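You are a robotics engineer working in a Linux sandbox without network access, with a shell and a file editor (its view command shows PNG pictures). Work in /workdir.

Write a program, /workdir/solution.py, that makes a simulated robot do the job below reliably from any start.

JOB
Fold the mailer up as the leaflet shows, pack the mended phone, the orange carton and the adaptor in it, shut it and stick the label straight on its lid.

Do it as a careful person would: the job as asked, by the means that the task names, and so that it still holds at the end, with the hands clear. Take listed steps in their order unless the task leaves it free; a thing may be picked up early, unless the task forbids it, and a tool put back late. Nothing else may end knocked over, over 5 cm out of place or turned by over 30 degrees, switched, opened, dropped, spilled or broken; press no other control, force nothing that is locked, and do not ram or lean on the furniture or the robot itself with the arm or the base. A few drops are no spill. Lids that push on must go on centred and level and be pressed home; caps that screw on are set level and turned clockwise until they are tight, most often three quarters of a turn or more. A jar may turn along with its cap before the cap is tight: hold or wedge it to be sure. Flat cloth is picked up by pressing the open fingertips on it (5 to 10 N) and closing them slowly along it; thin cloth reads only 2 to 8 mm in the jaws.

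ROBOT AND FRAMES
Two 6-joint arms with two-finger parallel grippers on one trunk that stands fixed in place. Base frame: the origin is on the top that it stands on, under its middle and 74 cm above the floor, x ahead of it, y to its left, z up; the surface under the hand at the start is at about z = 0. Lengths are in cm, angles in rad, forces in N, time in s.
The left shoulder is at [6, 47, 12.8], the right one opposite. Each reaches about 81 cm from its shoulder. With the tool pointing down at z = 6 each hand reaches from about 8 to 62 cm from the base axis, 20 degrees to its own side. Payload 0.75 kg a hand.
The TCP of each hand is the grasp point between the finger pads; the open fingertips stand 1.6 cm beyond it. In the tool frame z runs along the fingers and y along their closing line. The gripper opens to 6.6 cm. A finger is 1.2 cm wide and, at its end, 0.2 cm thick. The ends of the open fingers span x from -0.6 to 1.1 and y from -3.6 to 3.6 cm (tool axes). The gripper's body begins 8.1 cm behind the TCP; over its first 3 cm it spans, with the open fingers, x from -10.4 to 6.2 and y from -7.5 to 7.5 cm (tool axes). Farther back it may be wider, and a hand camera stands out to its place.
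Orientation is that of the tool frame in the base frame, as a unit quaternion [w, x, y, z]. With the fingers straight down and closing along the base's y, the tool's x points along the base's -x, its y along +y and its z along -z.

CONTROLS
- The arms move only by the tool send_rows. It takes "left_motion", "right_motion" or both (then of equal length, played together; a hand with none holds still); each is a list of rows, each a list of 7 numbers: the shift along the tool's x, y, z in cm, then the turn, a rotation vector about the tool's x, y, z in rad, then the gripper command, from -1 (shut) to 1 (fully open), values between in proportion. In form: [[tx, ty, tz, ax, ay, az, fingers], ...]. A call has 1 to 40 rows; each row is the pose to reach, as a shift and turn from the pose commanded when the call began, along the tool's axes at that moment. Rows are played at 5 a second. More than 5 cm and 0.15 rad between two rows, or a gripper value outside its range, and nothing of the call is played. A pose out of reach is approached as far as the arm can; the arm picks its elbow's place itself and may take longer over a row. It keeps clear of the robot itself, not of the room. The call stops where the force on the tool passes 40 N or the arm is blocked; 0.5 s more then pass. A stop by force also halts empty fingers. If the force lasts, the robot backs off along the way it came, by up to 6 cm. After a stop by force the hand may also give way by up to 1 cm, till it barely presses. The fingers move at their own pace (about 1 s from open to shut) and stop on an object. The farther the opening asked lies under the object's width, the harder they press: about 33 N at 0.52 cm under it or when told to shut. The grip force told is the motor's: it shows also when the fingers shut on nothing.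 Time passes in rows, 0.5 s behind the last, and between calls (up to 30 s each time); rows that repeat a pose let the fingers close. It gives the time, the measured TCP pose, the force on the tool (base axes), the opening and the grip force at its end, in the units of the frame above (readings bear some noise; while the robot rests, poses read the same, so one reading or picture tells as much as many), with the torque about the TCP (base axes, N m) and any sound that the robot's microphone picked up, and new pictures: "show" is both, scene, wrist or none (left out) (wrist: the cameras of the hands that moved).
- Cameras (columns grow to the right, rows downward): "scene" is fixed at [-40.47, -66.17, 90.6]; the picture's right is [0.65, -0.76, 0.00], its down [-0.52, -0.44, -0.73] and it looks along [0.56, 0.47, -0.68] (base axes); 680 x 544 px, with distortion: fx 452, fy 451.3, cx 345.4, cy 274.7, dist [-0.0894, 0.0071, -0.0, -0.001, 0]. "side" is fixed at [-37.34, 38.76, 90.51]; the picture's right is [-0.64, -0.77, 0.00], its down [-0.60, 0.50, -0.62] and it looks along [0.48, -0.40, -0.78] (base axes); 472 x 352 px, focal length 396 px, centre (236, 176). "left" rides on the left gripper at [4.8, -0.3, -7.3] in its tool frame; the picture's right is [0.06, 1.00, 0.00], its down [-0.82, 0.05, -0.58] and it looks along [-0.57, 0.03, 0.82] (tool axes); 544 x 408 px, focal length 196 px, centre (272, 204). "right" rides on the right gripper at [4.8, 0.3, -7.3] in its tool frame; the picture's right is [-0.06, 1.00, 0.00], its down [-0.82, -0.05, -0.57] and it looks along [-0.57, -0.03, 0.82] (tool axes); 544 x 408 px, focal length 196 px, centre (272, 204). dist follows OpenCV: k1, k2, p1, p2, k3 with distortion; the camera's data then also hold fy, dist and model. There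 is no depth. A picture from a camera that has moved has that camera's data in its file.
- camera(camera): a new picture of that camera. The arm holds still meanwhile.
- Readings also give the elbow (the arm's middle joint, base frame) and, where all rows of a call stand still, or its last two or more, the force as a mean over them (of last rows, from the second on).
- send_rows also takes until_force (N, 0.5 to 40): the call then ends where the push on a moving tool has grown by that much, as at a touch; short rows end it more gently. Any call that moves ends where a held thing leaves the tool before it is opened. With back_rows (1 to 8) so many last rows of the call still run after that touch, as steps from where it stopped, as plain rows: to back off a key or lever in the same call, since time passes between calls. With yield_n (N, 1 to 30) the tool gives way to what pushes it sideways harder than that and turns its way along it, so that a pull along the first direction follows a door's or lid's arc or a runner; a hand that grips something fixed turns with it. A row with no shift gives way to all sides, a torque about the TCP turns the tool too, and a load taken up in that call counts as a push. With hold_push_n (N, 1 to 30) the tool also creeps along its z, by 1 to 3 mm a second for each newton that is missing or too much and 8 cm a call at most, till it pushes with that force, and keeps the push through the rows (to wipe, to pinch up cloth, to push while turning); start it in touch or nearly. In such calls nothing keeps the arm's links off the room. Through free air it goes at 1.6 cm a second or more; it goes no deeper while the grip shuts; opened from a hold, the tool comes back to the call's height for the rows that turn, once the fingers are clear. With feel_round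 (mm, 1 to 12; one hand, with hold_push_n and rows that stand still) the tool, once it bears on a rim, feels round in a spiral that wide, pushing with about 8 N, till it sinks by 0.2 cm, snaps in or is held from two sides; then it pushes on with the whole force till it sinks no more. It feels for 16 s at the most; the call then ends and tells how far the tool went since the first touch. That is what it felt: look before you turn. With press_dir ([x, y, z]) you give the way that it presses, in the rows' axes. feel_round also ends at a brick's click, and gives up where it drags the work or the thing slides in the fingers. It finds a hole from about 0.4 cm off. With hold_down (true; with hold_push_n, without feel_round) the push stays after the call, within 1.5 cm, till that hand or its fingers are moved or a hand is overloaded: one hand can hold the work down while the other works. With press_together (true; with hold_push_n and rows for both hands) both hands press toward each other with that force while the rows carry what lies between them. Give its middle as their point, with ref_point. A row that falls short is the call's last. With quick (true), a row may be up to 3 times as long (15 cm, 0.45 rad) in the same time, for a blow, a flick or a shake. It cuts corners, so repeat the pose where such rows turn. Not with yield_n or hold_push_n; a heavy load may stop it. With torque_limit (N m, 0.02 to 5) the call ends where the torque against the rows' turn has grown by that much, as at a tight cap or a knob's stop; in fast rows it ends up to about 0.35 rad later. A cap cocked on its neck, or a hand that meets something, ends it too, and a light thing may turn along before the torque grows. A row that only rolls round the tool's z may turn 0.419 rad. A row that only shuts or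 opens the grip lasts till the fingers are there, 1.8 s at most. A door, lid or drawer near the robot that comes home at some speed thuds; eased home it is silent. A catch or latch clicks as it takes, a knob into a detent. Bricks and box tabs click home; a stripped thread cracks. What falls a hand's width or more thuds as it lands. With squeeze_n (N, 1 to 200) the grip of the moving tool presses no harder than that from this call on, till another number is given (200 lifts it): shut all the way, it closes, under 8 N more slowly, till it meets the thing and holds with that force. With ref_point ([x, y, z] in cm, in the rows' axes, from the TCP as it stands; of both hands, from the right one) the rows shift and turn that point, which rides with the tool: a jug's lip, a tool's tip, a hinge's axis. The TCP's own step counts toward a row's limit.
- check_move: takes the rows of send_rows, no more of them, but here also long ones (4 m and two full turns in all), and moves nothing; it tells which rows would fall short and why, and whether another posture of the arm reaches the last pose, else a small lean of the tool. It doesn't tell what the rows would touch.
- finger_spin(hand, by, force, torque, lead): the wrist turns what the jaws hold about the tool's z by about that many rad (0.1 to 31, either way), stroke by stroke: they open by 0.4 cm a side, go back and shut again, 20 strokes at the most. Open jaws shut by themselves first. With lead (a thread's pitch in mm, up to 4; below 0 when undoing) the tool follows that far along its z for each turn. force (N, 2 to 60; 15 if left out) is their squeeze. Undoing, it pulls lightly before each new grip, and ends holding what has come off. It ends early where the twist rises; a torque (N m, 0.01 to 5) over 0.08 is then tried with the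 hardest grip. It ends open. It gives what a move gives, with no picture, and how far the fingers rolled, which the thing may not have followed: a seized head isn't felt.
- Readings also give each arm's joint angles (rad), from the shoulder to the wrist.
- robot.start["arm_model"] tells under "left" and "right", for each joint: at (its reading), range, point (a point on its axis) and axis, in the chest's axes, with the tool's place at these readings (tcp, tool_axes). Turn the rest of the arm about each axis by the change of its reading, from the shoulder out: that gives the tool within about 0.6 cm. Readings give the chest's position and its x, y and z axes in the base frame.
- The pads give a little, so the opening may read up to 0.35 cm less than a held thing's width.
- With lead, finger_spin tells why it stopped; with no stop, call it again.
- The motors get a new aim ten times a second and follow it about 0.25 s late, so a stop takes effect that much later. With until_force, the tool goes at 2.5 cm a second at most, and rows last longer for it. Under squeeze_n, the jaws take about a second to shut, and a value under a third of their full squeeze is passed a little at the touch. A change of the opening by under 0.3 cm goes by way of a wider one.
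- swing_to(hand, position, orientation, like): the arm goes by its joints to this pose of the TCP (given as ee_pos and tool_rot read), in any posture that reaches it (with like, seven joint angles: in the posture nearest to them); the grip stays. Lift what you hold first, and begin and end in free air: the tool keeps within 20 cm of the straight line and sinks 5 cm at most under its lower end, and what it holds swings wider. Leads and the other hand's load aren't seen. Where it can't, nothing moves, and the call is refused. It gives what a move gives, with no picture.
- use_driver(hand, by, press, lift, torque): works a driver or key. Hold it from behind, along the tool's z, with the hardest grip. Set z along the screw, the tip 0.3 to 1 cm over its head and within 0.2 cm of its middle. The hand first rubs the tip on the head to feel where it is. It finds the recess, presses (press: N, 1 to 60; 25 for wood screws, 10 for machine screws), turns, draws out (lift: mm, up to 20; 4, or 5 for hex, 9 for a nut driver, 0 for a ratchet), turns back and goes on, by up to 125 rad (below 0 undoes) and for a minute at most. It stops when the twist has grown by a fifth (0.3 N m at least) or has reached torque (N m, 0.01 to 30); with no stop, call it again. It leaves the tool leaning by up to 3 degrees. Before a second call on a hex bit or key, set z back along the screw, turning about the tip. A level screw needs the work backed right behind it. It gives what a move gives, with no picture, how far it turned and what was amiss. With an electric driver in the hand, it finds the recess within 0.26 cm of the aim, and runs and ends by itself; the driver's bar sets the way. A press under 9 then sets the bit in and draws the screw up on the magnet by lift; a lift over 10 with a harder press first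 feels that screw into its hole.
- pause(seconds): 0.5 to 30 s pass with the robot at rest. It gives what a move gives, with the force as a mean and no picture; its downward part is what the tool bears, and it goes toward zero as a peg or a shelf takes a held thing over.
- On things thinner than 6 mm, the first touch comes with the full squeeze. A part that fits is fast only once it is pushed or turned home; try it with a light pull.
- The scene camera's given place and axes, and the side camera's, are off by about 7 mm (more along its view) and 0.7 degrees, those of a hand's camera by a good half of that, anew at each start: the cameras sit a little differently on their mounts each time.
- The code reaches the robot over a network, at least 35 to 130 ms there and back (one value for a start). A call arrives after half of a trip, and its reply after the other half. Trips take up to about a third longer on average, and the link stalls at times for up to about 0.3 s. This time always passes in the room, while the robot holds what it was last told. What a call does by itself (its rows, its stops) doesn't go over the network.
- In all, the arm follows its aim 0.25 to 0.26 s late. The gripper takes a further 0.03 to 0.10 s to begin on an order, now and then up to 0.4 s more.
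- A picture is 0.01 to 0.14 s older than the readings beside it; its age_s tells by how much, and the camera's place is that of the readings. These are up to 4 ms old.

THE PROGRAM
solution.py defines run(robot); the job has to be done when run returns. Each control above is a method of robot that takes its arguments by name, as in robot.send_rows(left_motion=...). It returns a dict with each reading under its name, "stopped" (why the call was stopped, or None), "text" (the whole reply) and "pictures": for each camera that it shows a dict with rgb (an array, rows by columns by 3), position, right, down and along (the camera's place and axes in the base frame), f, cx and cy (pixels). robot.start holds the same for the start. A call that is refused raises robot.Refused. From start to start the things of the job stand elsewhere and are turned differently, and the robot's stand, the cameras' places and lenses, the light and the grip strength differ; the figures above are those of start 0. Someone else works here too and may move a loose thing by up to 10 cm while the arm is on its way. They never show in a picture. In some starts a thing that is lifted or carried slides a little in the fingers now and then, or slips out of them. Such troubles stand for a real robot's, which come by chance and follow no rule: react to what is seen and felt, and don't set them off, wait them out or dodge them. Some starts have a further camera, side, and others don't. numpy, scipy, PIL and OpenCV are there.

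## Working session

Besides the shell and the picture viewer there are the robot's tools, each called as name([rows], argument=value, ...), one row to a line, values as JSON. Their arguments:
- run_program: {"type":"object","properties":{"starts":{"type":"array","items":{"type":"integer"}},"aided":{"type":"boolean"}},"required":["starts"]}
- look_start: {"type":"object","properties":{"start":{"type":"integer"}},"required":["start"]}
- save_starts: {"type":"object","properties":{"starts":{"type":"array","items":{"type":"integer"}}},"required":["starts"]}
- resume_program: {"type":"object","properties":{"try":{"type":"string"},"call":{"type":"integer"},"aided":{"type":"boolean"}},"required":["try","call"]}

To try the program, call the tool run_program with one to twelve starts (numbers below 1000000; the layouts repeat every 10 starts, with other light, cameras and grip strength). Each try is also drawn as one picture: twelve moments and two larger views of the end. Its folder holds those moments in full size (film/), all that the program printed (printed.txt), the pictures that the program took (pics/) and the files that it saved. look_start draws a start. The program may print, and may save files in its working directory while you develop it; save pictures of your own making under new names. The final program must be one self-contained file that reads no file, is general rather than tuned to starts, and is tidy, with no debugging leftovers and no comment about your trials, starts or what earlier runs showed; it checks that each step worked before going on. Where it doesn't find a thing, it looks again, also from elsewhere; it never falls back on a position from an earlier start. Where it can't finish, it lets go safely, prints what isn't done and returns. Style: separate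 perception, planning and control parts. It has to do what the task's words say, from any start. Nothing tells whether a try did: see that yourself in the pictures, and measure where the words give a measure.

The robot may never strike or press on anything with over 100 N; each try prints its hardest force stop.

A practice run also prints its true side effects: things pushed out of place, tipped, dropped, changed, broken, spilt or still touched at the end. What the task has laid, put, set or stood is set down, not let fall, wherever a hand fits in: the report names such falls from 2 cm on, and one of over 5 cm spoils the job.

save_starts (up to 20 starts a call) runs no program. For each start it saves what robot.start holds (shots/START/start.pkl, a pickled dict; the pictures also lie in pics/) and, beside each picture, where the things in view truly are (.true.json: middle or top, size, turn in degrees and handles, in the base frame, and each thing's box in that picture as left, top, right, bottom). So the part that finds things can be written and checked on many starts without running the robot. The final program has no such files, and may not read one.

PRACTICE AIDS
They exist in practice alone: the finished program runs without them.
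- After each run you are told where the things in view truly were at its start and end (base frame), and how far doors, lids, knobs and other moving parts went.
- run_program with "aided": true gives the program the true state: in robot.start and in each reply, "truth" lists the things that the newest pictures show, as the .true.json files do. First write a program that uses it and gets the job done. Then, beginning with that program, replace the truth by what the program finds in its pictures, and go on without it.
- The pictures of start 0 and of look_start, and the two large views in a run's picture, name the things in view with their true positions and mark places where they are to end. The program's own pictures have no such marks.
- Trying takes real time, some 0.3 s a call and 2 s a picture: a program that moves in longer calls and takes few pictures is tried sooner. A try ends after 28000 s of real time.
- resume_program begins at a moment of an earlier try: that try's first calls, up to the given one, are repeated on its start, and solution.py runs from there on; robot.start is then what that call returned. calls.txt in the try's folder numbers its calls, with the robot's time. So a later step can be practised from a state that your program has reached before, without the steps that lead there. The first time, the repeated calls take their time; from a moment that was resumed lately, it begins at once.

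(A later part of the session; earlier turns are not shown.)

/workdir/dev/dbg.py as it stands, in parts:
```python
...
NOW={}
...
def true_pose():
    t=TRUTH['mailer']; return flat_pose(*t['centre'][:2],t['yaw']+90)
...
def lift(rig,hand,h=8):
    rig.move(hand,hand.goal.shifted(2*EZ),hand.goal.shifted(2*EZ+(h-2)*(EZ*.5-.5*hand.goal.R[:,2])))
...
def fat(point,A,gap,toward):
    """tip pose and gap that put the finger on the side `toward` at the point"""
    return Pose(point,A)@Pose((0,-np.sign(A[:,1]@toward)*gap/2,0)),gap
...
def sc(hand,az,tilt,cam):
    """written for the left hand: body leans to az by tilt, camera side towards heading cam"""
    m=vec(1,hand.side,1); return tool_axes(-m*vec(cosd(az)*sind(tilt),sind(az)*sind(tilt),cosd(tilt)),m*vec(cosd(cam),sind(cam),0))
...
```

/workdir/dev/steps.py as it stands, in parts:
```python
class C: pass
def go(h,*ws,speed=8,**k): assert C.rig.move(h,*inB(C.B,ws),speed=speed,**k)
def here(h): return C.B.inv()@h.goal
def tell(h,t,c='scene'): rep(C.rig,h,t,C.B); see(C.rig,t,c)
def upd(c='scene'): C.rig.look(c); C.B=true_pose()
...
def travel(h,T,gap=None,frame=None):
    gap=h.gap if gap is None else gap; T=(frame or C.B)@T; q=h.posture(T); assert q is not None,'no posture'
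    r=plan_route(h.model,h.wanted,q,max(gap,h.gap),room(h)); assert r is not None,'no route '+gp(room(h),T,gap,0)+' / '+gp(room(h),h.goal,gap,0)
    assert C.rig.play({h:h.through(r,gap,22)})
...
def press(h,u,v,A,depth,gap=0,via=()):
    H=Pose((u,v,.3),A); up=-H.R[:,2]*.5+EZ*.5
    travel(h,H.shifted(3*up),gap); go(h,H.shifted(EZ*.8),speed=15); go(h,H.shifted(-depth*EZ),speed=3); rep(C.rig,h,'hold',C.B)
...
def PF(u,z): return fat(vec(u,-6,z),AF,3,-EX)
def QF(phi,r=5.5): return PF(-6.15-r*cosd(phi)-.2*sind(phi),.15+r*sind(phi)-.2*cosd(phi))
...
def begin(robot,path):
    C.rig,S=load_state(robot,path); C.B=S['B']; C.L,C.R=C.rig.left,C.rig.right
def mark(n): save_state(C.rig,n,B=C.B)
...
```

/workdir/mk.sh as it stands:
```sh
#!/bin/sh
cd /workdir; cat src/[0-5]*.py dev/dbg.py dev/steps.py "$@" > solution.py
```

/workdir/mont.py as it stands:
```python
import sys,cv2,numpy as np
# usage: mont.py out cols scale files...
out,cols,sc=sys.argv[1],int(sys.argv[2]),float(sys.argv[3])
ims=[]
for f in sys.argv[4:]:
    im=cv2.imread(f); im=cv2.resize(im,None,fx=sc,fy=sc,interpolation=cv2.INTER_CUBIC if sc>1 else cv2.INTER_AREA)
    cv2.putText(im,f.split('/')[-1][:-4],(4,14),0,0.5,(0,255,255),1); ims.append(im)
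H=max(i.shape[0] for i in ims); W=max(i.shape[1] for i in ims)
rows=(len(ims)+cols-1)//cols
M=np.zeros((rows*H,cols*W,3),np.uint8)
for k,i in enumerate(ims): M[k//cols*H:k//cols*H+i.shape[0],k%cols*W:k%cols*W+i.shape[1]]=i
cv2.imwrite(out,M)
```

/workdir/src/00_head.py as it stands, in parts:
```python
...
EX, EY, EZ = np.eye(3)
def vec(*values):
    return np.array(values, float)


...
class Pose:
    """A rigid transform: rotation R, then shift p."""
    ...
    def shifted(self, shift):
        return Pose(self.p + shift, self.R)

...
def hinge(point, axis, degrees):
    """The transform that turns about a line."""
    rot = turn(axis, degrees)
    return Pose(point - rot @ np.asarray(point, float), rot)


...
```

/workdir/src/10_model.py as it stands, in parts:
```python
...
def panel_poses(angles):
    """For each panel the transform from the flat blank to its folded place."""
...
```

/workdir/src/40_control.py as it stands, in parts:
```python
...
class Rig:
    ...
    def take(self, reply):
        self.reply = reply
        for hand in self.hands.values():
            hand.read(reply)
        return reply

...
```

```bash
cd /workdir && cat src/20_vision.py; cat runs/043_start2/printed.txt | tail -40; ls runs/043_start2 runs/043_start2/pics | head -60
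```

```text
# =============================================================================
# Perception
# =============================================================================

CARD_OVER_TABLE = 0.36  # in log(green / red)


class View:
    """A picture with its lens, its camera's pose and a few colour measures."""

    def __init__(self, picture, name, joints=None, opening=None):
        self.name, self.joints, self.opening = name, joints, opening
        self.rgb = picture["rgb"]
        axes = np.array([picture["right"], picture["down"], picture["along"]], float).T
        self.pose = Pose(picture["position"], Rotation.from_matrix(axes).as_matrix())
        self.focal = vec(picture["f"], picture.get("fy", picture["f"]))
        self.centre = vec(picture["cx"], picture["cy"]) - 0.5
        self.dist = None if picture.get("dist") is None else np.array(picture["dist"], float)
        smooth = cv2.GaussianBlur(self.rgb.astype(np.float32), (0, 0), 0.7) + 4
        self.red = smooth[..., 0]
        self.green = np.log(smooth[..., 1] / self.red)
        self.blue = np.log(smooth[..., 2] / self.red)

    def project(self, points, pose=None):
        pose = pose or self.pose
        local = (np.asarray(points, float) - pose.p) @ pose.R
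        x = local[..., :2] / np.maximum(local[..., 2:], 0.3)
        if self.dist is not None:
            k1, k2, p1, p2, k3 = self.dist
            r2 = np.minimum((x * x).sum(-1, keepdims=True), 2.0)
            x = (x * (1 + k1 * r2 + k2 * r2 ** 2 + k3 * r2 ** 3)
                 + 2 * x[..., :1] * x[..., 1:] * [p1, p2] + (r2 + 2 * x * x) * [p2, p1])
        return x * self.focal + self.centre

    def depth(self, points, pose=None):
        pose = pose or self.pose
        return (np.asarray(points, float) - pose.p) @ pose.R[:, 2]

    def normals(self, points, along, outward, pose=None):
        """Pixels of edge points, and the edges' outward normals in the picture."""
        pixels = self.project(points, pose)
        tangent = self.project(points + 0.05 * along, pose) - pixels
        tangent /= np.linalg.norm(tangent, axis=1, keepdims=True) + 1e-9
        normal = np.c_[tangent[:, 1], -tangent[:, 0]]
        side = ((self.project(points + 0.05 * outward, pose) - pixels) * normal).sum(1)
        return pixels, normal * np.sign(side)[:, None]


def sample(image, pixels, outside=np.nan):
    return map_coordinates(image, [pixels[..., 1], pixels[..., 0]], order=1, cval=outside)


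def best_step(response, offsets):
    """For each row of edge responses: the strongest one's offset, and its strength."""
    rows = np.arange(len(response))
    liking = np.exp(-0.5 * (offsets / offsets[-1]) ** 2)
    k = np.clip((response * liking).argmax(1), 1, len(offsets) - 2)
    a, b, c = response[rows, k - 1], response[rows, k], response[rows, k + 1]
    fraction = np.clip(0.5 * (a - c) / np.minimum(a - 2 * b + c, -1e-6), -1, 1)
    return offsets[k] + fraction * (offsets[1] - offsets[0]), b


def robust_fit(residuals, x, noise, prior_information, rounds=4):
    """Gauss-Newton with outliers played down and a zero-mean prior on x."""
    for _ in range(rounds):
        r, jac = jacobian(residuals, x)
        weight = 0.25 / noise ** 2 / (1 + (r / (2 * noise)) ** 2) ** 2
        information = jac.T @ (jac * weight[:, None])
        x = x - np.linalg.solve(information + prior_information, jac.T @ (weight * r) + prior_information @ x)
    return x, information, residuals(x)


# ---- the hand camera's mount, from the fingers that it sees ----

def finger_edges(opening):
    """Points on the fingers' outlines in the TCP frame, with the edges' directions and outsides."""
    rows = []
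    for s in (1, -1):
        inner, outer = opening / 2 + 0.05, opening / 2 + FINGER_END
        rows += [((x, s * inner, 0), (1, 0, 0), (0, -s, 1)) for x in np.linspace(-0.25, 0.25, 5)]
        for start, along, outward, length in (((-0.5, s * inner, 0), (-0.306, s * 0.073, -1), (-1, -s, 0), 3.5),
                                              ((0.5, s * outer, 0), (0.233, s * 0.343, -1), (1, s * 0.3, 0.5), 2.5)):
            rows += [(start + t * vec(*along), along, outward) for t in np.linspace(0.4, length, 10)]
    points, along, outward = (np.array(column, float) for column in zip(*rows))
    return TIP @ points, along, outward


def fit_mount(views, mount):
    """The mount's error, from pictures taken with the fingers open."""
    view = views[0]
    red = np.max([v.red for v in views], axis=0)
    points, along, outward = finger_edges(view.opening)
    prior = np.diag(ArmModel.SPREAD[11:] ** -2.0)
    best = None
    for lead in (0.0, 1.3, -1.3):
        x = np.r_[lead * mount.R[:, 2], 0, 0, 0]
        for reach, noise in ((30, 8), (24, 4), (12, 2), (6, 1), (3, 0.5), (3, 0.3)):
            pixels, normal = view.normals(points, along, outward, mount.nudged(x))
            offsets = np.arange(-reach - 1, reach + 1.1, 0.5)
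            profile = sample(red, pixels[:, None] + normal[:, None] * offsets[:, None], 0)
            offset, strength = best_step(profile[:, 4:] - profile[:, :-4], offsets[2:-2])
            found, normal = pixels + normal * offset[:, None], normal * (strength > 20)[:, None]
            x, _, r = robust_fit(lambda d: ((view.project(points, mount.nudged(d)) - found) * normal).sum(1),
                                 x, noise, prior)
        share = np.mean((np.abs(r) < 0.8) & (strength > 20))
        if best is None or share > best[1]:
            best = x, share
    return best


# ---- the flat blank ----

def top_view(view, centre, half, scale, z):
    """Pixels of the picture that show a square of the plane at height z."""
    ticks = np.arange(-half, half, 1 / scale)
    grid = np.stack(np.broadcast_arrays(centre[0] + ticks[None, :], centre[1] + ticks[:, None], z), -1)
    pixels = view.project(grid)
    pixels[view.depth(grid) < 2] = -10
    return pixels


def table_tone(green):
    """The table's log(green / red), from a mix of table and card pixels."""
    bins = np.arange(-1.0, 0.3, 0.02)
    counts = np.convolve(np.histogram(green, bins)[0], [1, 2, 3, 2, 1], "same").astype(float)
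    gap = round(CARD_OVER_TABLE / 0.02)
    return bins[np.argmax(counts[:-gap] * (counts[gap:] + 0.01 * counts.max()))] + 0.01


def find_blank(views):
    """The flat blank's rough pose, by sliding its shape over the table. Also how well it fits."""
    centre, half, scale, size = vec(26, -4), 56, 2, 34
    evidence = 0
    for view in views:
        pixels = top_view(view, centre, half, scale, CARD)
        green, red = sample(view.green, pixels), sample(view.red, pixels, 0)
        lit = (red > 80) & np.isfinite(green)
        near = lit[(half - 28) * scale:(half + 28) * scale, (half - 28) * scale:(half + 28) * scale]
        if near.sum() < 2000:
            continue
        green = green - table_tone(green[(half - 28) * scale:(half + 28) * scale,
                                         (half - 28) * scale:(half + 28) * scale][near])
        evidence = evidence + lit * ((np.abs(green - CARD_OVER_TABLE) < 0.1) * 1.0 - (np.abs(green) < 0.15))
    best = None
    for yaw in np.arange(-180, 180, 3.0):
        shape = np.zeros((2 * size * scale + 1,) * 2, np.uint8)
        for outline in OUTLINES.values():
            corners = ((flat_pose(size, size, yaw) @ outline)[:, :2] * scale * 16).round().astype(np.int32)
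            cv2.fillPoly(shape, [corners], 1, shift=4)
        template = 2.0 * shape - cv2.dilate(shape, np.ones((13, 13)))
        scores = cv2.matchTemplate(np.float32(evidence), np.float32(template), cv2.TM_CCORR)
        _, score, _, place = cv2.minMaxLoc(scores)
        score /= np.abs(template).sum() * len(views)
        if best is None or score > best[1]:
            best = flat_pose(*(centre - half + size + vec(*place) / scale), yaw), score
    return best


def _edge_samples():
    rows = []
    for k, outline in enumerate(OUTLINES.values()):
        for a, b in zip(outline, np.roll(outline, -1, 0)):
            count = round(np.linalg.norm(b - a) / 0.6)
            rows += [(a + (b - a) * (i + 0.5) / count, unit(b - a), k) for i in range(count)]
    points, along, owner = (np.array(column) for column in zip(*rows))
    return points, along, np.cross(along, EZ), owner


EDGE_POINTS, EDGE_ALONG, EDGE_OUTWARD, EDGE_OWNER = _edge_samples()
ON_RIM = np.array([not any(cv2.pointPolygonTest(np.float32(o[:, :2]), tuple(p[:2]), False) >= 0
                           for o in OUTLINES.values()) for p in EDGE_POINTS + 0.7 * EDGE_OUTWARD])


def fit_camera_to_blank(view, guess, spread):
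    """The camera's pose in the flat blank's frame, the information on it, and the edge points matched."""
    rim, along, outward = EDGE_POINTS[ON_RIM], EDGE_ALONG[ON_RIM], EDGE_OUTWARD[ON_RIM]
    prior = np.diag(np.repeat([spread, spread / 25], 3) ** -2.0)
    x = np.zeros(6)
    for reach, noise in ((36, 10), (24, 6), (16, 3), (8, 1.5), (5, 0.7), (3, 0.4)):
        if reach > 8 + 20 * spread:
            continue
        pose = guess.nudged(x)
        points = rim - np.outer(np.sign(((pose.p - rim) * outward).sum(1)), EZ) * CARD / 2
        pixels, normal = view.normals(points, along, outward, pose)
        offsets = np.arange(-reach - 3, reach + 3.1, 0.5)
        line = pixels[:, None] + normal[:, None] * offsets[:, None]
        green, red = sample(view.green, line), sample(view.red, line, 0)
        drop = green[:, :-12] - green[:, 12:]
        plausible = (red[:, :-12] > 90) & (red[:, 12:] > 70) & (drop > 0.2) & (drop < 0.52)
        offset, strength = best_step(np.where(plausible, green[:, 4:-8] - green[:, 8:-4], 0), offsets[6:-6])
        good = (strength > 0.1) & (view.depth(points, pose) > 3)
        if good.sum() < 30:
            return guess, np.zeros((6, 6)), 0
        found = pixels + normal * offset[:, None]
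        x, information, r = robust_fit(
            lambda d: ((view.project(points[good], guess.nudged(d)) - found[good]) * normal[good]).sum(1),
            x, noise, prior)
    return guess.nudged(x), information, int((np.abs(r) < 1).sum())


class Calibration:
    """Joint estimate of both arms' errors and of the blank's pose, from pictures of the blank."""

    def __init__(self, models, blank):
        self.models, self.blank = models, blank
        self.mounts, self.sightings = {}, []

    def add_fingers(self, hand, views):
        model = self.models[hand]
        error, share = fit_mount(views, model.nominal_mount)
        if share > 0.6:
            self.mounts[hand] = model.values[11:] = error
        return share > 0.6

    def add_blank(self, view, spread):
        guess = self.blank.inv() @ self.models[view.name].camera(view.joints)
        pose, information, matched = fit_camera_to_blank(view, guess, spread)
        if matched >= 50:
            floor = np.diag(np.repeat([0.04, 0.0015], 3) ** 2)
            whitening = np.linalg.cholesky(np.linalg.inv(np.linalg.inv(information + 1e-3 * np.eye(6)) + floor)).T
            self.sightings.append((view.name, view.joints, pose, whitening))
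        return matched >= 50

    def solve(self):
        """Updates the models and the blank's pose; gives each sighting's misfit in standard deviations."""
        hands = list(self.models)

        def residuals(x):
            values = dict(zip(hands, x[3:].reshape(2, -1)))
            to_blank = flat_pose(*x[:3]).inv()
            seen = [whitening @ (to_blank @ self.models[hand].camera(joints, values[hand])).minus(pose)
                    for hand, joints, pose, whitening in self.sightings]
            mounts = [(values[hand][11:] - error) / np.repeat([0.04, 0.004], 3) for hand, error in self.mounts.items()]
            return np.concatenate(seen + mounts)

        x = np.r_[self.blank.p[:2], self.blank.yaw, np.concatenate([m.values for m in self.models.values()])]
        prior = np.diag(np.r_[[1e-6] * 3, np.tile(ArmModel.SPREAD ** -2.0, 2)])
        for tolerance in (100, 30, 8, 3, 3):
            r, jac = jacobian(residuals, x)
            weight = 1 / (1 + (r / tolerance) ** 2)
            x = x - np.linalg.solve(jac.T @ (jac * weight[:, None]) + prior, jac.T @ (weight * r) + prior @ x)
        self.blank = flat_pose(*x[:3])
        for hand, values in zip(hands, x[3:].reshape(2, -1)):
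            self.models[hand].values = values.copy()
        return np.sqrt((r[:6 * len(self.sightings)].reshape(-1, 6) ** 2).mean(1))

hold l goal [ 3.   0.  -0.7] err [ 0.11 -0.27  0.79] [-1.  -0.2 -0.1] F [-0.2  2.2 13.6] w 0.0
mid r goal [-1.17 -6.    5.04] err [-0.51  0.25  0.07] [0.  0.2 0.8] F [-4.2  0.2  6.4] w 2.98
  == mid back=67 backearR=-1 wingL=8? backearL=-1 front=130 | mailer [25.6, -7.5, 0.2] -3.0 tilt 0
top r goal [ 0.34 -6.    2.63] err [-0.6   0.59  1.59] [ 0.6 -0.9  2. ] F [-11.2 -11.8  31.6] w 2.79
  == top back=66 backearR=-1 wingL=8 backearL=-1 front=142 frontearL=-7 frontearR=-7 | mailer [26.3, -7.2, 0.2] -2.0 tilt 0
rest r goal [-10.77  -6.    10.86] err [0.03 0.12 0.32] [ 0.3 -0.   0.1] F [ 1.5  0.1 -6.8] w 2.96
  == rest back=64 backearR=-1? wingL=8 backearL=-1 front=76 | mailer [26.9, -7.3, 0.2] 0.0 tilt 0
STATE a call 90 clock 156.8 real 188
hold r goal [ 0.  -5.  -0.5] err [0.25 0.25 1.01] [ 1.3 -0.2 -0.3] F [ -4.2 -11.6  23.7] w 6.4
STATE b call 97 clock 169.3 real 207
at l goal [-8.57 13.76  2.3 ] err [-0.08 -0.1   0.1 ] [-0.2  0.1 -0. ] F [ 0.8 -0.1  3.1] w 0.0
  == at back=64 backearR=-1 wingL=8? backearL=-1? front=76 | mailer [26.9, -7.3, 0.2] 0.0 tilt 0
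ear 90 l goal [-2.63 10.5   3.33] err [-0.03 -0.01  0.09] [ 0.1 -0.5 -0.5] F [-4.   9.4  2.6] w 0.0
  == ear 90 back=64 backearR=-1 wingL=8? backearL=-1 front=85 frontearL=92 | mailer [26.9, -7.3, 0.2] 0.0 tilt 0
ear 140 l goal [-3.71  7.1   3.05] err [ 0.24 -0.02 -0.01] [ 0.  -0.   0.2] F [-4.6 10.8 -0.2] w 0.0
  == ear 140 back=64 backearR=-1 wingL=8? backearL=-1 front=71 frontearL=134 | mailer [26.9, -7.3, 0.2] 0.0 tilt 0
ear 165 l goal [-5.18  6.07  2.67] err [ 0.35 -0.01  0.05] [-0.4 -0.4  0. ] F [-4.9 11.2  0.5] w 0.0
  == ear 165 back=64 backearR=-1 wingL=8? backearL=-1 front=66 frontearL=154 | mailer [26.9, -7.3, 0.2] 0.0 tilt 0
ear 180 l goal [-6.21  5.8   2.41] err [0.32 0.02 0.06] [-0.2  0.   0.6] F [  8.  -13.   -1.2] w 0.0
  == ear 180 back=64 backearR=-1 wingL=8? backearL=-1 front=63 frontearL=166 | mailer [26.9, -7.3, 0.2] 0.0 tilt 0
rest l goal [-4.89 13.82  6.55] err [ 0.19 -0.1  -0.01] [ 0.1  0.2 -0.1] F [  3.3 -10.4  -4.3] w 0.0
  == rest back=64 backearR=-1 wingL=8? backearL=-1? front=63 frontearL=89 | mailer [26.9, -7.2, 0.2] 0.0 tilt 0
at l goal [ 8.88 13.74  1.78] err [ 0.06 -0.01  0.01] [ 0.1 -0.1 -0.1] F [-16.5  11.1   2. ] w 0.0
  == at back=64 backearR=-1 wingL=8 backearL=-1 front=63 frontearL=89? | mailer [26.9, -7.2, 0.2] 0.0 tilt 0
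ear 90 l goal [ 3.31 10.5   3.95] err [ 1.2   0.62 -0.03] [0.2 0.4 2.6] F [-4.5 13.1 -0.6] w 0.0
  == ear 90 back=77 backearR=-1 wingL=114 backearL=84 front=63 frontearL=89 | mailer [27.0, -7.2, 0.2] 0.0 tilt 0
ear 140 l goal [4.32 7.1  3.47] err [ 0.15 -0.02  0.05] [-0.2  0.   0.5] F [-5.3 13.1  0.3] w 0.0
  == ear 140 back=63 backearR=-1 wingL=88 backearL=142 front=63 frontearL=89 | mailer [27.0, -7.2, 0.2] 0.0 tilt 0
ear 165 l goal [5.68 6.07 2.81] err [0.3  0.1  0.01] [-0.1  0.2  0.8] F [-4.9 12.8  0.8] w 0.0
  == ear 165 back=60 backearR=-1 wingL=108 backearL=167 front=63 frontearL=89 | mailer [27.0, -7.2, 0.2] 0.0 tilt 0
ear 180 l goal [6.65 5.8  2.35] err [-0.02 -0.31  0.1 ] [-0.4 -0.1 -0.2] F [-7.1 13.5  1.3] w 0.0
  == ear 180 back=51 backearR=-1 wingL=61 backearL=172 front=63 frontearL=89 | mailer [27.0, -7.2, 0.2] 0.0 tilt 0
rest l goal [ 4.4  14.86  6.77] err [ 0.05 -0.1  -0.07] [-0.2  0.3  0. ] F [ 7.5 -8.3 -4.4] w 0.0
  == rest back=50 backearR=-1 wingL=61 backearL=94 front=63 frontearL=89? | mailer [27.0, -7.2, 0.2] 0.0 tilt 0
STATE c call 124 clock 218.7 real 330
runs/043_start2:
calls.txt
film
film.png
pics
printed.txt
solution.py
state_a.pkl
state_b.pkl
state_c.pkl

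runs/043_start2/pics:
098_scene.json
098_scene.png
101_scene.json
101_scene.png
105_scene.json
105_scene.png
108_right.json
108_right.png
111_right.json
111_right.png
114_scene.json
114_scene.png
117_scene.json
117_scene.png
121_scene.json
121_scene.png
124_scene.json
124_scene.png
126_left.json
126_left.png
128_left.json
128_left.png
130_left.json
130_left.png
133_left.json
133_left.png
136_left.json
136_left.png
137_scene.json
137_scene.png
139_scene.json
139_scene.png
141_left.json
141_left.png
143_left.json
143_left.png
145_left.json
145_left.png
148_left.json
148_left.png
151_left.json
151_left.png
```

View /workdir/start0/pics/000_scene.png

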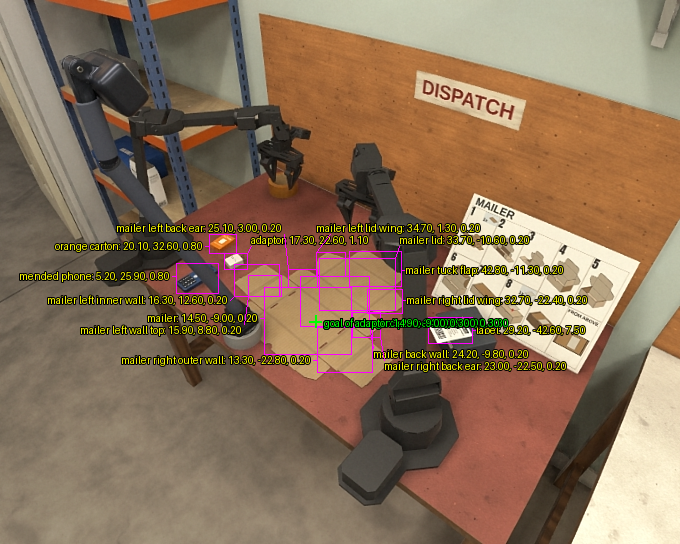

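```bash
cd /workdir && ls runs/043_start2/film; python3 mont.py pics/a.png 2 1.2 runs/043_start2/pics/139_scene.png runs/043_start2/pics/151_left.png runs/043_start2/film/$(ls runs/043_start2/film | tail -1); ls pics
```

```text
00_59s.png
01_72s.png
02_91s.png
03_101s.png
04_115s.png
05_131s.png
06_147s.png
07_157s.png
08_169s.png
09_178s.png
10_202s.png
11_219s.png
a.png
b.png
```

View /workdir/pics/a.png

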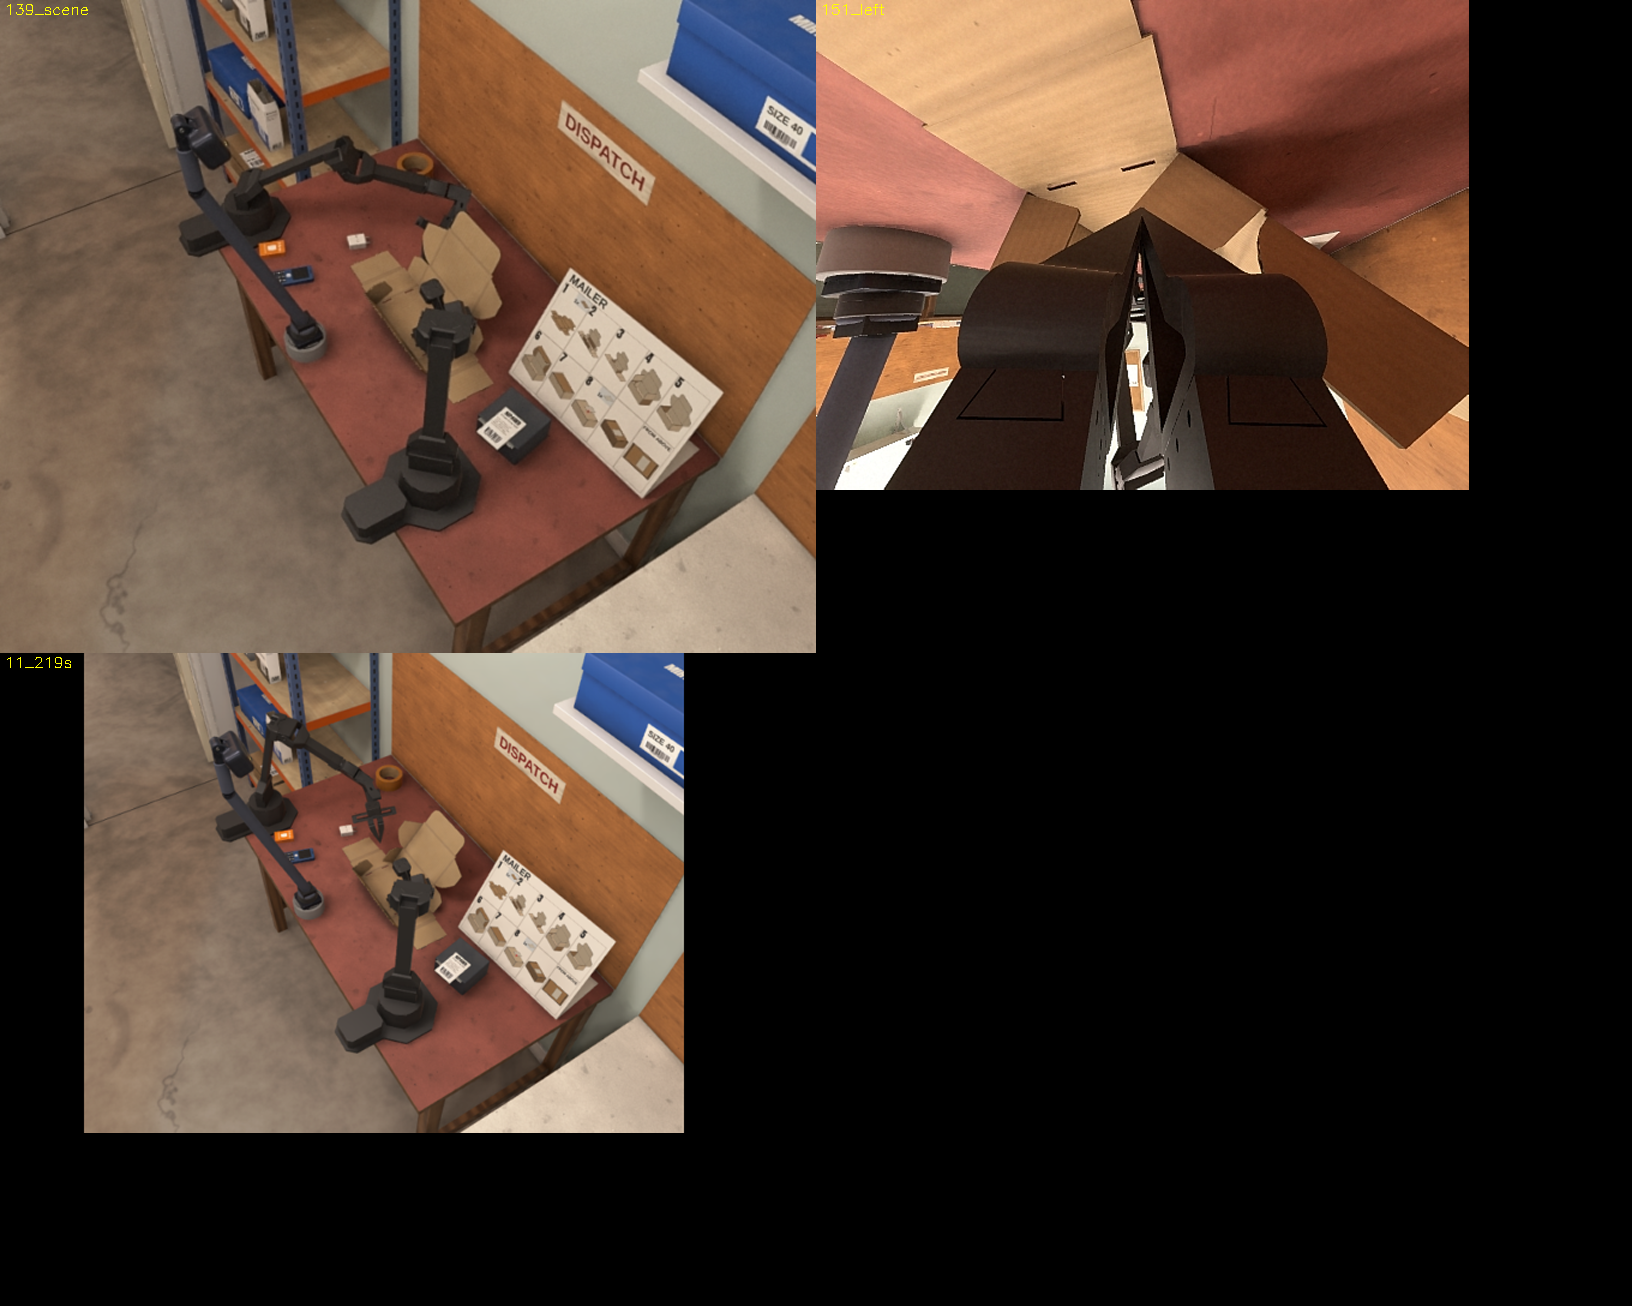

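```bash
cd /workdir && cat >> dev/steps.py <<'EOF'
def roll_point(hand,a,s,u=0):
    side='L' if hand.side>0 else 'R'
    n='outer' if s<7.1 else 'inner'
    return panel_poses({'outer'+side:a[0],'top'+side:a[1],'inner'+side:a[2]})[n+side]@vec(u,hand.side*(10.3+s),-.05)
def other(h): return C.L if h is C.R else C.R
def PW(h,th,v=4,hh=5.3,tilt=25):
    """pinch on the front wall"""
    return hinge(vec(-6.15,0,.15),EY,th-90)@Pose((-6.15,h.side*v,.15+hh),sc(h,90,tilt,90))
def s_under(h):
    o=other(h); out=h.side*EY; u=-3.5; A=sc(h,90,45,180); th=NOW['front'][0]
    travel(h,*fat(vec(u,h.side*26.5,4),A,4,out))
    travel(o,PW(o,th,hh=9),3); go(o,PW(o,th)); go(o,(PW(o,th),0)); go(o,PW(o,th).shifted(vec(.5,0,3.2))); tell(o,'lifted')
    go(h,fat(vec(u,h.side*26,.3),A,4,out),fat(vec(u,h.side*24,.3),A,4,out))
    go(o,PW(o,th)); go(o,(PW(o,th),3)); go(o,PW(o,th,hh=9)); upd(); tell(h,'under')
EOF
cat > dev/e28.py <<'EOF'
def run(robot):
    begin(robot,'043_start2/state_c.pkl'); L,R=C.L,C.R
    lift(C.rig,R,5); s_under(L)
    press(R,-1,-3,sc(R,90,38,90),.7,6.4); upd(); mark('a')
    h=L; out=EY; u=-3.5
    def A(t,az=90,cam=180): return sc(h,az,t,cam)
    for ws in ((10,0,13.7,45,4,u),(25,4,13.2,45,4,u),(45,8,12.6,45,4,-3),(60,11,12.4,45,4,-2),(75,15,12.3,45,4,-1),(88,20,12.3,45,4,0)),((90,28,12.3,45,4,0),):
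        go(h,*[fat(roll_point(h,(a,k,k),s,uu),A(t),g,out) for a,k,s,t,g,uu in ws]); tell(h,'up')
    mark('b')
EOF
./mk.sh dev/e28.py
```

```text
(no output)
```

resume_program(try="043_start2", call=124, aided=true)

```text
start 2: the program ran to its end; ended at 250 s after 21 calls; force stops 0; side effects: send box is still touched; send box left inner is still touched; picture: runs/044_start2/film.png
truly, at the start (base frame, cm): mailer middle [19.9, -4.8, 0.2], turned -102.0 degrees; mended phone middle [6.2, 21.9, 0.8], turned -108.0 degrees; mailer inside top [20.3, -4.9, 0.3], turned -102.0 degrees; orange carton middle [6.2, 33.3, 0.8], turned -110.0 degrees; adaptor middle [27.7, 23.9, 1.1], turned -108.0 degrees; label middle [24.0, -46.6, 7.5], turned -78.0 degrees; mailer lid middle [38.7, -8.9, 0.2], turned to -0.0 degrees (shut 90.0, open 0.0); mailer back wall middle [29.4, -6.9, 0.2], turned to -0.0 degrees (shut 90.0, open 0.0); mailer right lid wing middle [36.2, -20.5, 0.2], turned to 0.0 degrees (shut 90.0, open 0.0); mailer right back ear middle [26.6, -19.3, 0.2], turned to 0.0 degrees (shut 90.0, open 0.0); mailer tuck flap middle [47.7, -10.9, 0.2], turned to -0.0 degrees (shut 90.0, open 0.0); mailer left lid wing middle [41.3, 2.6, 0.2], turned to 0.0 degrees (shut 90.0, open 0.0); mailer left inner wall middle [24.6, 16.3, 0.2], turned to 0.0 degrees (shut 90.0, open 0.0); mailer right outer wall middle [17.0, -18.4, 0.2], turned to 0.0 degrees (shut 90.0, open 0.0); mailer left back ear middle [32.0, 5.6, 0.2], turned to 0.0 degrees (shut 90.0, open 0.0); mailer left wall top middle [23.7, 12.5, 0.2], turned to 0.0 degrees (shut 90.0, open 0.0)
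truly, at the end (base frame, cm): mailer middle [27.2, -7.2, 0.2], turned -90.0 degrees; mended phone middle [6.2, 21.9, 0.8], turned -108.0 degrees; mailer inside top [27.6, -7.2, 0.3], turned -90.0 degrees; orange carton middle [6.2, 33.3, 0.8], turned -110.0 degrees; adaptor middle [27.7, 23.9, 1.1], turned -108.0 degrees; label middle [24.0, -46.6, 7.5], turned -78.0 degrees; mailer left inner wall middle [27.3, -0.8, 10.5], turned to 12.6 degrees (shut 90.0, open 0.0); mailer left wall top middle [27.3, 1.5, 7.4], turned to 14.4 degrees (shut 90.0, open 0.0); mailer front wall middle [19.5, -7.2, 3.3], turned to 62.8 degrees (shut 90.0, open 0.0); mailer back wall middle [35.6, -7.3, 3.0], turned to 52.1 degrees (shut 90.0, open 0.0); mailer right outer wall middle [27.2, -21.1, 0.2], turned to 0.6 degrees (shut 90.0, open 0.0); mailer left outer wall middle [27.3, 2.4, 3.6], turned to 101.6 degrees (shut 90.0, open 0.0); mailer left back ear middle [33.5, 1.8, 4.5], turned to 109.0 degrees (shut 90.0, open 0.0); mailer left front ear middle [21.7, 1.4, 4.3], turned to 119.6 degrees (shut 90.0, open 0.0); mailer right front ear middle [19.4, -19.9, 3.2], turned to -0.4 degrees (shut 90.0, open 0.0); mailer right back ear middle [35.5, -20.0, 2.8], turned to -1.0 degrees (shut 90.0, open 0.0)
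truly, parts that move: mailer lid turns from 90 (shut) to 0 (open) degrees: -0 at the start, -0.2 to 0.4 on the way, -0.2 at the end; mailer back wall turns from 90 (shut) to 0 (open) degrees: -0 at the start, -0 to 77.2 on the way, 52.1 at the end; mailer right lid wing turns from 90 (shut) to 0 (open) degrees: 0 at the start, -1.4 to 0.1 on the way, -1.4 at the end; mailer right back ear turns from 90 (shut) to 0 (open) degrees: 0 at the start, -1.1 to 0 on the way, -1 at the end; mailer tuck flap turns from 90 (shut) to 0 (open) degrees: -0 at the start, -0.1 to -0 on the way, -0.1 at the end; mailer left lid wing turns from 90 (shut) to 0 (open) degrees: 0 at the start, 0 to 113.5 on the way, 61.2 at the end; mailer left inner wall turns from 90 (shut) to 0 (open) degrees: 0 at the start, 0 to 12.6 on the way, 12.6 at the end; mailer right outer wall turns from 90 (shut) to 0 (open) degrees: 0 at the start, 0 to 0.6 on the way, 0.6 at the end
lifted r goal [-8.04 -4.    8.08] err [-0.02  0.04  0.21] [ 0.1 -0.1  0.1] F [ 0.3 -0.2 -8.9] w 0.27
  == lifted back=52 wingR=-1? backearR=-1? wingL=61? backearL=94 front=48 frontearL=89 | mailer [27.3, -7.2, 1.9] 0.0 tilt 16
under l goal [-3.8  22.59  1.71] err [ 0.34 -0.22  0.19] [-0.3 -0.2 -0. ] F [-2.4  4.8  2.7] w 4.01
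  == under back=52 wingR=-1? backearR=-1? wingL=61? innerL=2 backearL=94 topL=2 outerL=3 front=63 frontearL=89 | mailer [27.2, -7.2, 0.5] 0.0 tilt 3
hold r goal [-1.  -3.  -0.4] err [0.13 0.25 0.91] [ 1.2 -0.4 -0.6] F [ -6.5 -10.3  18.9] w 6.5
STATE a call 141 clock 244.4 real 225
up l goal [ 0.    6.3  12.99] err [-0.08 -0.24  0.16] [-0.1 -0.1 -0.1] F [-2.5  5.1  2.6] w 4.03
  == up back=52 wingR=-1? backearR=-1? wingL=61 innerL=6 backearL=104 topL=7 outerL=99 front=63 frontearL=109 | mailer [27.2, -7.2, 0.2] 0.0 tilt 0
up l goal [ 0.    4.94 11.96] err [ 0.09 -0.28  0.39] [-0.7 -0.   0.2] F [-4.8  8.9  3. ] w 3.97
  == up back=52 wingR=-1? backearR=-1 wingL=61? innerL=13 backearL=109 topL=14 outerL=102 front=63 frontearL=120 | mailer [27.2, -7.2, 0.2] 0.0 tilt 0
STATE b call 145 clock 250.0 real 241
```

```bash
cd /workdir && cat > dev/e29.py <<'EOF'
def run(robot):
    begin(robot,'044_start2/state_b.pkl'); L,R=C.L,C.R
    h=L; out=EY
    def A(t,az=90,cam=180): return sc(h,az,t,cam)
    def P(o,a,t,g,f,s=12.3): return fat(roll_point(h,(o,a,a),s),A(t),g,f*out)
    go(h,P(98,26,45,4,1),P(98,32,40,2,1)); tell(h,'a','left')
    go(h,P(96,38,25,0,1),P(94,44,10,0,-1)); tell(h,'b','left')
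    go(h,P(92,50,0,2,-1),P(90,53,0,6.4,-1)); tell(h,'over'); mark('a')
    for a,g in((62,5.2),(72,3.6),(82,2.4),(90,1.3)):
        go(h,P(90,a,0,g,-1),speed=4); tell(h,f'down {a}','left')
    mark('b')
    go(h,(Pose((0,9.9,2.2),A(0)),0),speed=4); tell(h,'shut','left'); tell(h,'shut'); mark('c')
EOF
./mk.sh dev/e29.py
```

```text
(no output)
```

resume_program(try="044_start2", call=145, aided=true)

```text
start 2: the program ran to its end; ended at 262 s after 17 calls; force stops 0; side effects: send box is still touched; send box left side is still touched; send box left roll is still touched; send box left inner is still touched; picture: runs/045_start2/film.png
truly, at the start (base frame, cm): mailer middle [19.9, -4.8, 0.2], turned -102.0 degrees; mended phone middle [6.2, 21.9, 0.8], turned -108.0 degrees; mailer inside top [20.3, -4.9, 0.3], turned -102.0 degrees; orange carton middle [6.2, 33.3, 0.8], turned -110.0 degrees; adaptor middle [27.7, 23.9, 1.1], turned -108.0 degrees; label middle [24.0, -46.6, 7.5], turned -78.0 degrees; mailer lid middle [38.7, -8.9, 0.2], turned to -0.0 degrees (shut 90.0, open 0.0); mailer back wall middle [29.4, -6.9, 0.2], turned to -0.0 degrees (shut 90.0, open 0.0); mailer right lid wing middle [36.2, -20.5, 0.2], turned to 0.0 degrees (shut 90.0, open 0.0); mailer right back ear middle [26.6, -19.3, 0.2], turned to 0.0 degrees (shut 90.0, open 0.0); mailer tuck flap middle [47.7, -10.9, 0.2], turned to -0.0 degrees (shut 90.0, open 0.0); mailer left lid wing middle [41.3, 2.6, 0.2], turned to 0.0 degrees (shut 90.0, open 0.0); mailer left inner wall middle [24.6, 16.3, 0.2], turned to 0.0 degrees (shut 90.0, open 0.0); mailer right outer wall middle [17.0, -18.4, 0.2], turned to 0.0 degrees (shut 90.0, open 0.0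); mailer left back ear middle [32.0, 5.6, 0.2], turned to 0.0 degrees (shut 90.0, open 0.0); mailer left wall top middle [23.7, 12.5, 0.2], turned to 0.0 degrees (shut 90.0, open 0.0)
truly, at the end (base frame, cm): mailer middle [27.2, -7.2, 0.2], turned -90.0 degrees; mended phone middle [6.2, 21.9, 0.8], turned -108.0 degrees; mailer inside top [27.6, -7.2, 0.3], turned -90.0 degrees; orange carton middle [6.2, 33.3, 0.8], turned -110.0 degrees; adaptor middle [27.7, 23.9, 1.1], turned -108.0 degrees; label middle [24.0, -46.6, 7.5], turned -78.0 degrees; mailer left wall top middle [27.3, 1.0, 7.3], turned to 10.5 degrees (shut 90.0, open 0.0); mailer left inner wall middle [27.3, -2.6, 6.9], turned to 74.5 degrees (shut 90.0, open 0.0); mailer left outer wall middle [27.3, 2.2, 3.6], turned to 106.3 degrees (shut 90.0, open 0.0); mailer left back ear middle [33.5, 1.2, 4.2], turned to 126.2 degrees (shut 90.0, open 0.0); mailer left front ear middle [21.0, 1.1, 4.2], turned to 130.6 degrees (shut 90.0, open 0.0); mailer front wall middle [19.2, -7.1, 3.1], turned to 57.0 degrees (shut 90.0, open 0.0); mailer back wall middle [35.4, -7.2, 3.1], turned to 56.6 degrees (shut 90.0, open 0.0); mailer right outer wall middle [27.2, -21.1, 0.2], turned to 0.6 degrees (shut 90.0, open 0.0); mailer right front ear middle [19.2, -19.9, 3.0], turned to -0.4 degrees (shut 90.0, open 0.0); mailer left lid wing middle [38.7, 3.3, 12.4], turned to 61.2 degrees (shut 90.0, open 0.0)
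truly, parts that move: mailer lid turns from 90 (shut) to 0 (open) degrees: -0 at the start, -0 to -0 on the way, -0 at the end; mailer back wall turns from 90 (shut) to 0 (open) degrees: -0 at the start, -0 to 56.6 on the way, 56.6 at the end; mailer right lid wing turns from 90 (shut) to 0 (open) degrees: 0 at the start, -1.4 to 0 on the way, -1.4 at the end; mailer right back ear turns from 90 (shut) to 0 (open) degrees: 0 at the start, -1 to 0 on the way, -1 at the end; mailer tuck flap turns from 90 (shut) to 0 (open) degrees: -0 at the start, -0 to -0 on the way, -0 at the end; mailer left lid wing turns from 90 (shut) to 0 (open) degrees: 0 at the start, 0 to 61.3 on the way, 61.2 at the end; mailer left inner wall turns from 90 (shut) to 0 (open) degrees: 0 at the start, 0 to 74.5 on the way, 74.5 at the end; mailer right outer wall turns from 90 (shut) to 0 (open) degrees: 0 at the start, 0 to 0.6 on the way, 0.6 at the end
a l goal [-0.    3.88  9.94] err [ 0.13 -0.15  0.55] [-0.8  0.1  0.7] F [-5.1  9.   2. ] w 1.94
  == a back=52 wingR=-1? backearR=-1 wingL=61? innerL=13 backearL=124 topL=25 outerL=107 front=62 frontearL=137 | mailer [27.2, -7.2, 0.2] 0.0 tilt 0
b l goal [-0.    4.78  7.74] err [ 0.08 -0.27  0.59] [-1.2 -0.4  0.3] F [-4.5  9.8  1.8] w 0.0
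  == b back=53 wingR=-1? backearR=-1 wingL=61? innerL=17 backearL=117 topL=48 outerL=101 front=60 frontearL=118 | mailer [27.2, -7.2, 0.2] 0.0 tilt 0
over l goal [-0.    8.56  6.62] err [ 0.06 -0.62  1.2 ] [-2.  -1.   0.2] F [  7.3 -15.5   7.8] w 6.46
  == over back=53 wingR=-1? backearR=-1? wingL=61 innerL=24 backearL=117 topL=49 outerL=99 front=59 frontearL=115 | mailer [27.2, -7.2, 0.2] 0.0 tilt 0
STATE a call 151 clock 255.2 real 82
down 62 l goal [-0.    8.44  5.23] err [ 0.07 -1.29  1.83] [-3.4 -1.5  0.1] F [ 2.2 -6.9 16.9] w 5.42
  == down 62 back=54 wingR=-1? backearR=-1? wingL=61 innerL=53 backearL=120 topL=28 outerL=102 front=59 frontearL=117 | mailer [27.2, -7.2, 0.2] 0.0 tilt 0
down 72 l goal [-0.    8.63  3.94] err [ 0.02 -1.84  2.97] [-4.7 -1.7  0.2] F [  5.8 -18.7  30.8] w 3.74
  == down 72 back=55 wingR=-1? backearR=-1? wingL=61 innerL=56 backearL=124 topL=25 outerL=105 front=58 frontearL=126 | mailer [27.2, -7.2, 0.2] 0.0 tilt 0
down 82 l goal [-0.    9.37  3.08] err [ 0.02 -2.19  3.9 ] [-6.  -2.4 -0.2] F [  6.4 -20.7  25.3] w 3.1
  == down 82 back=55 wingR=-1? backearR=-1? wingL=61 innerL=64 backearL=122 topL=20 outerL=104 front=58 frontearL=124 | mailer [27.2, -7.2, 0.2] 0.0 tilt 0
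down 90 l goal [-0.   10.05  2.75] err [ 0.02 -2.6   4.29] [-6.9 -2.9 -0.2] F [  7.3 -22.2  26.7] w 2.98
  == down 90 back=54 wingR=-1? backearR=-1? wingL=61 innerL=73 backearL=120 topL=12 outerL=102 front=58 frontearL=118 | mailer [27.2, -7.2, 0.2] 0.0 tilt 0
STATE b call 159 clock 260.0 real 97
shut l goal [-0.   9.9  2.2] err [ 0.   -2.64  4.69] [-7.2 -2.9 -0.1] F [-6.9  9.7 31.8] w 2.38
  == shut back=57 wingR=-1? backearR=-1? wingL=61 innerL=74 backearL=126 topL=10 outerL=106 front=57 frontearL=130 | mailer [27.2, -7.2, 0.2] 0.0 tilt 0
shut l goal [-0.   9.9  2.2] err [ 0.   -2.64  4.69] [-7.2 -2.9 -0.1] F [-6.9  9.7 31.8] w 2.38
  == shut back=57 wingR=-1? backearR=-1? wingL=61 innerL=74 backearL=126 topL=10 outerL=106 front=57 frontearL=130 | mailer [27.2, -7.2, 0.2] 0.0 tilt 0
STATE c call 162 clock 261.4 real 103
```

```bash
cd /workdir && ls runs/045_start2/pics/*.png; python3 mont.py pics/a.png 3 1 $(ls runs/045_start2/pics/*left.png | head -6)
```

```text
runs/045_start2/pics/181_scene.png
runs/045_start2/pics/183_left.png
runs/045_start2/pics/185_left.png
runs/045_start2/pics/187_scene.png
runs/045_start2/pics/189_left.png
runs/045_start2/pics/191_left.png
runs/045_start2/pics/193_left.png
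runs/045_start2/pics/195_left.png
runs/045_start2/pics/197_left.png
runs/045_start2/pics/198_scene.png
```

View /workdir/pics/a.png

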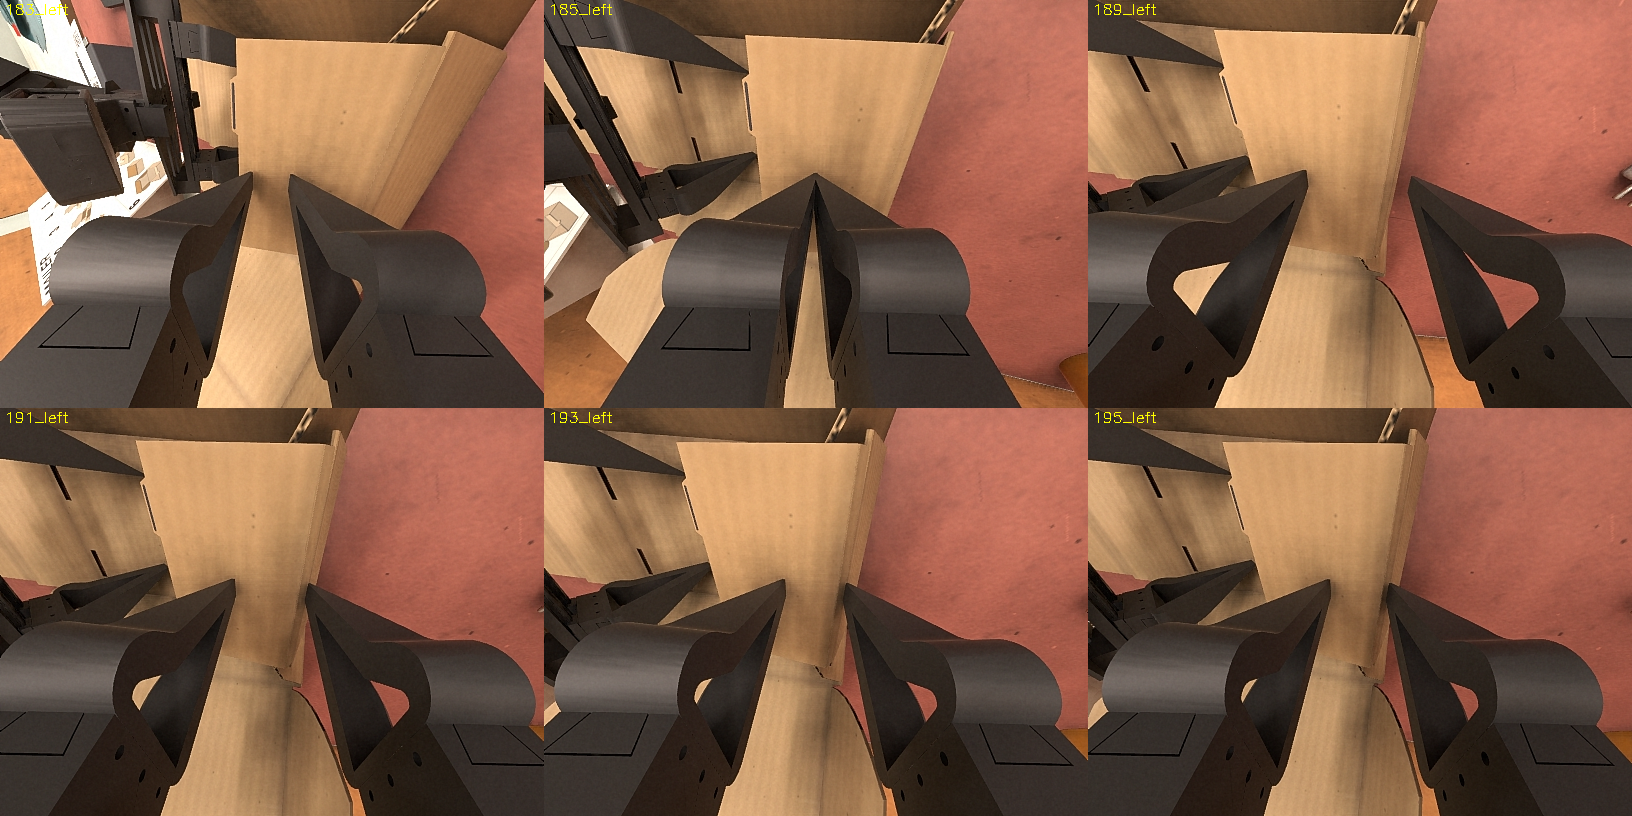

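```bash
cd /workdir
cat > dev/e30.py <<'EOF'
def run(robot):
    begin(robot,'042_start2/state_b.pkl'); L,R=C.L,C.R
    lift(C.rig,R,4); travel(R,*PF(-15.5,5)); upd()
    press(L,3,0,sc(L,100,30,0),1); upd()
    go(R,PF(-15,3),PF(-14.5,.5),PF(-12.3,.5),speed=10)
    go(R,*[QF(a) for a in np.linspace(8,135,10)])
    go(L,here(L).shifted(vec(0,0,2)),here(L).shifted(vec(1,4,10)),speed=15); upd('right'); mark('a')
    for t in (0,10,20,30,60):
        go(R,*[QF(a,4.8) for a in np.linspace(135,165,4)]); tell(R,'top','right')
        for k in range(t//10): C.rig.take(C.rig.robot.pause(seconds=10))
        if t: tell(R,'top','right')
        go(R,*[QF(a) for a in np.linspace(150,65,6)],speed=12); tell(R,f'rest {t}','right'); C.B=true_pose()
        if t<60: go(R,*[QF(a) for a in np.linspace(65,135,6)],speed=12)
    mark('b')
EOF
./mk.sh dev/e30.py
```

```text
(no output)
```

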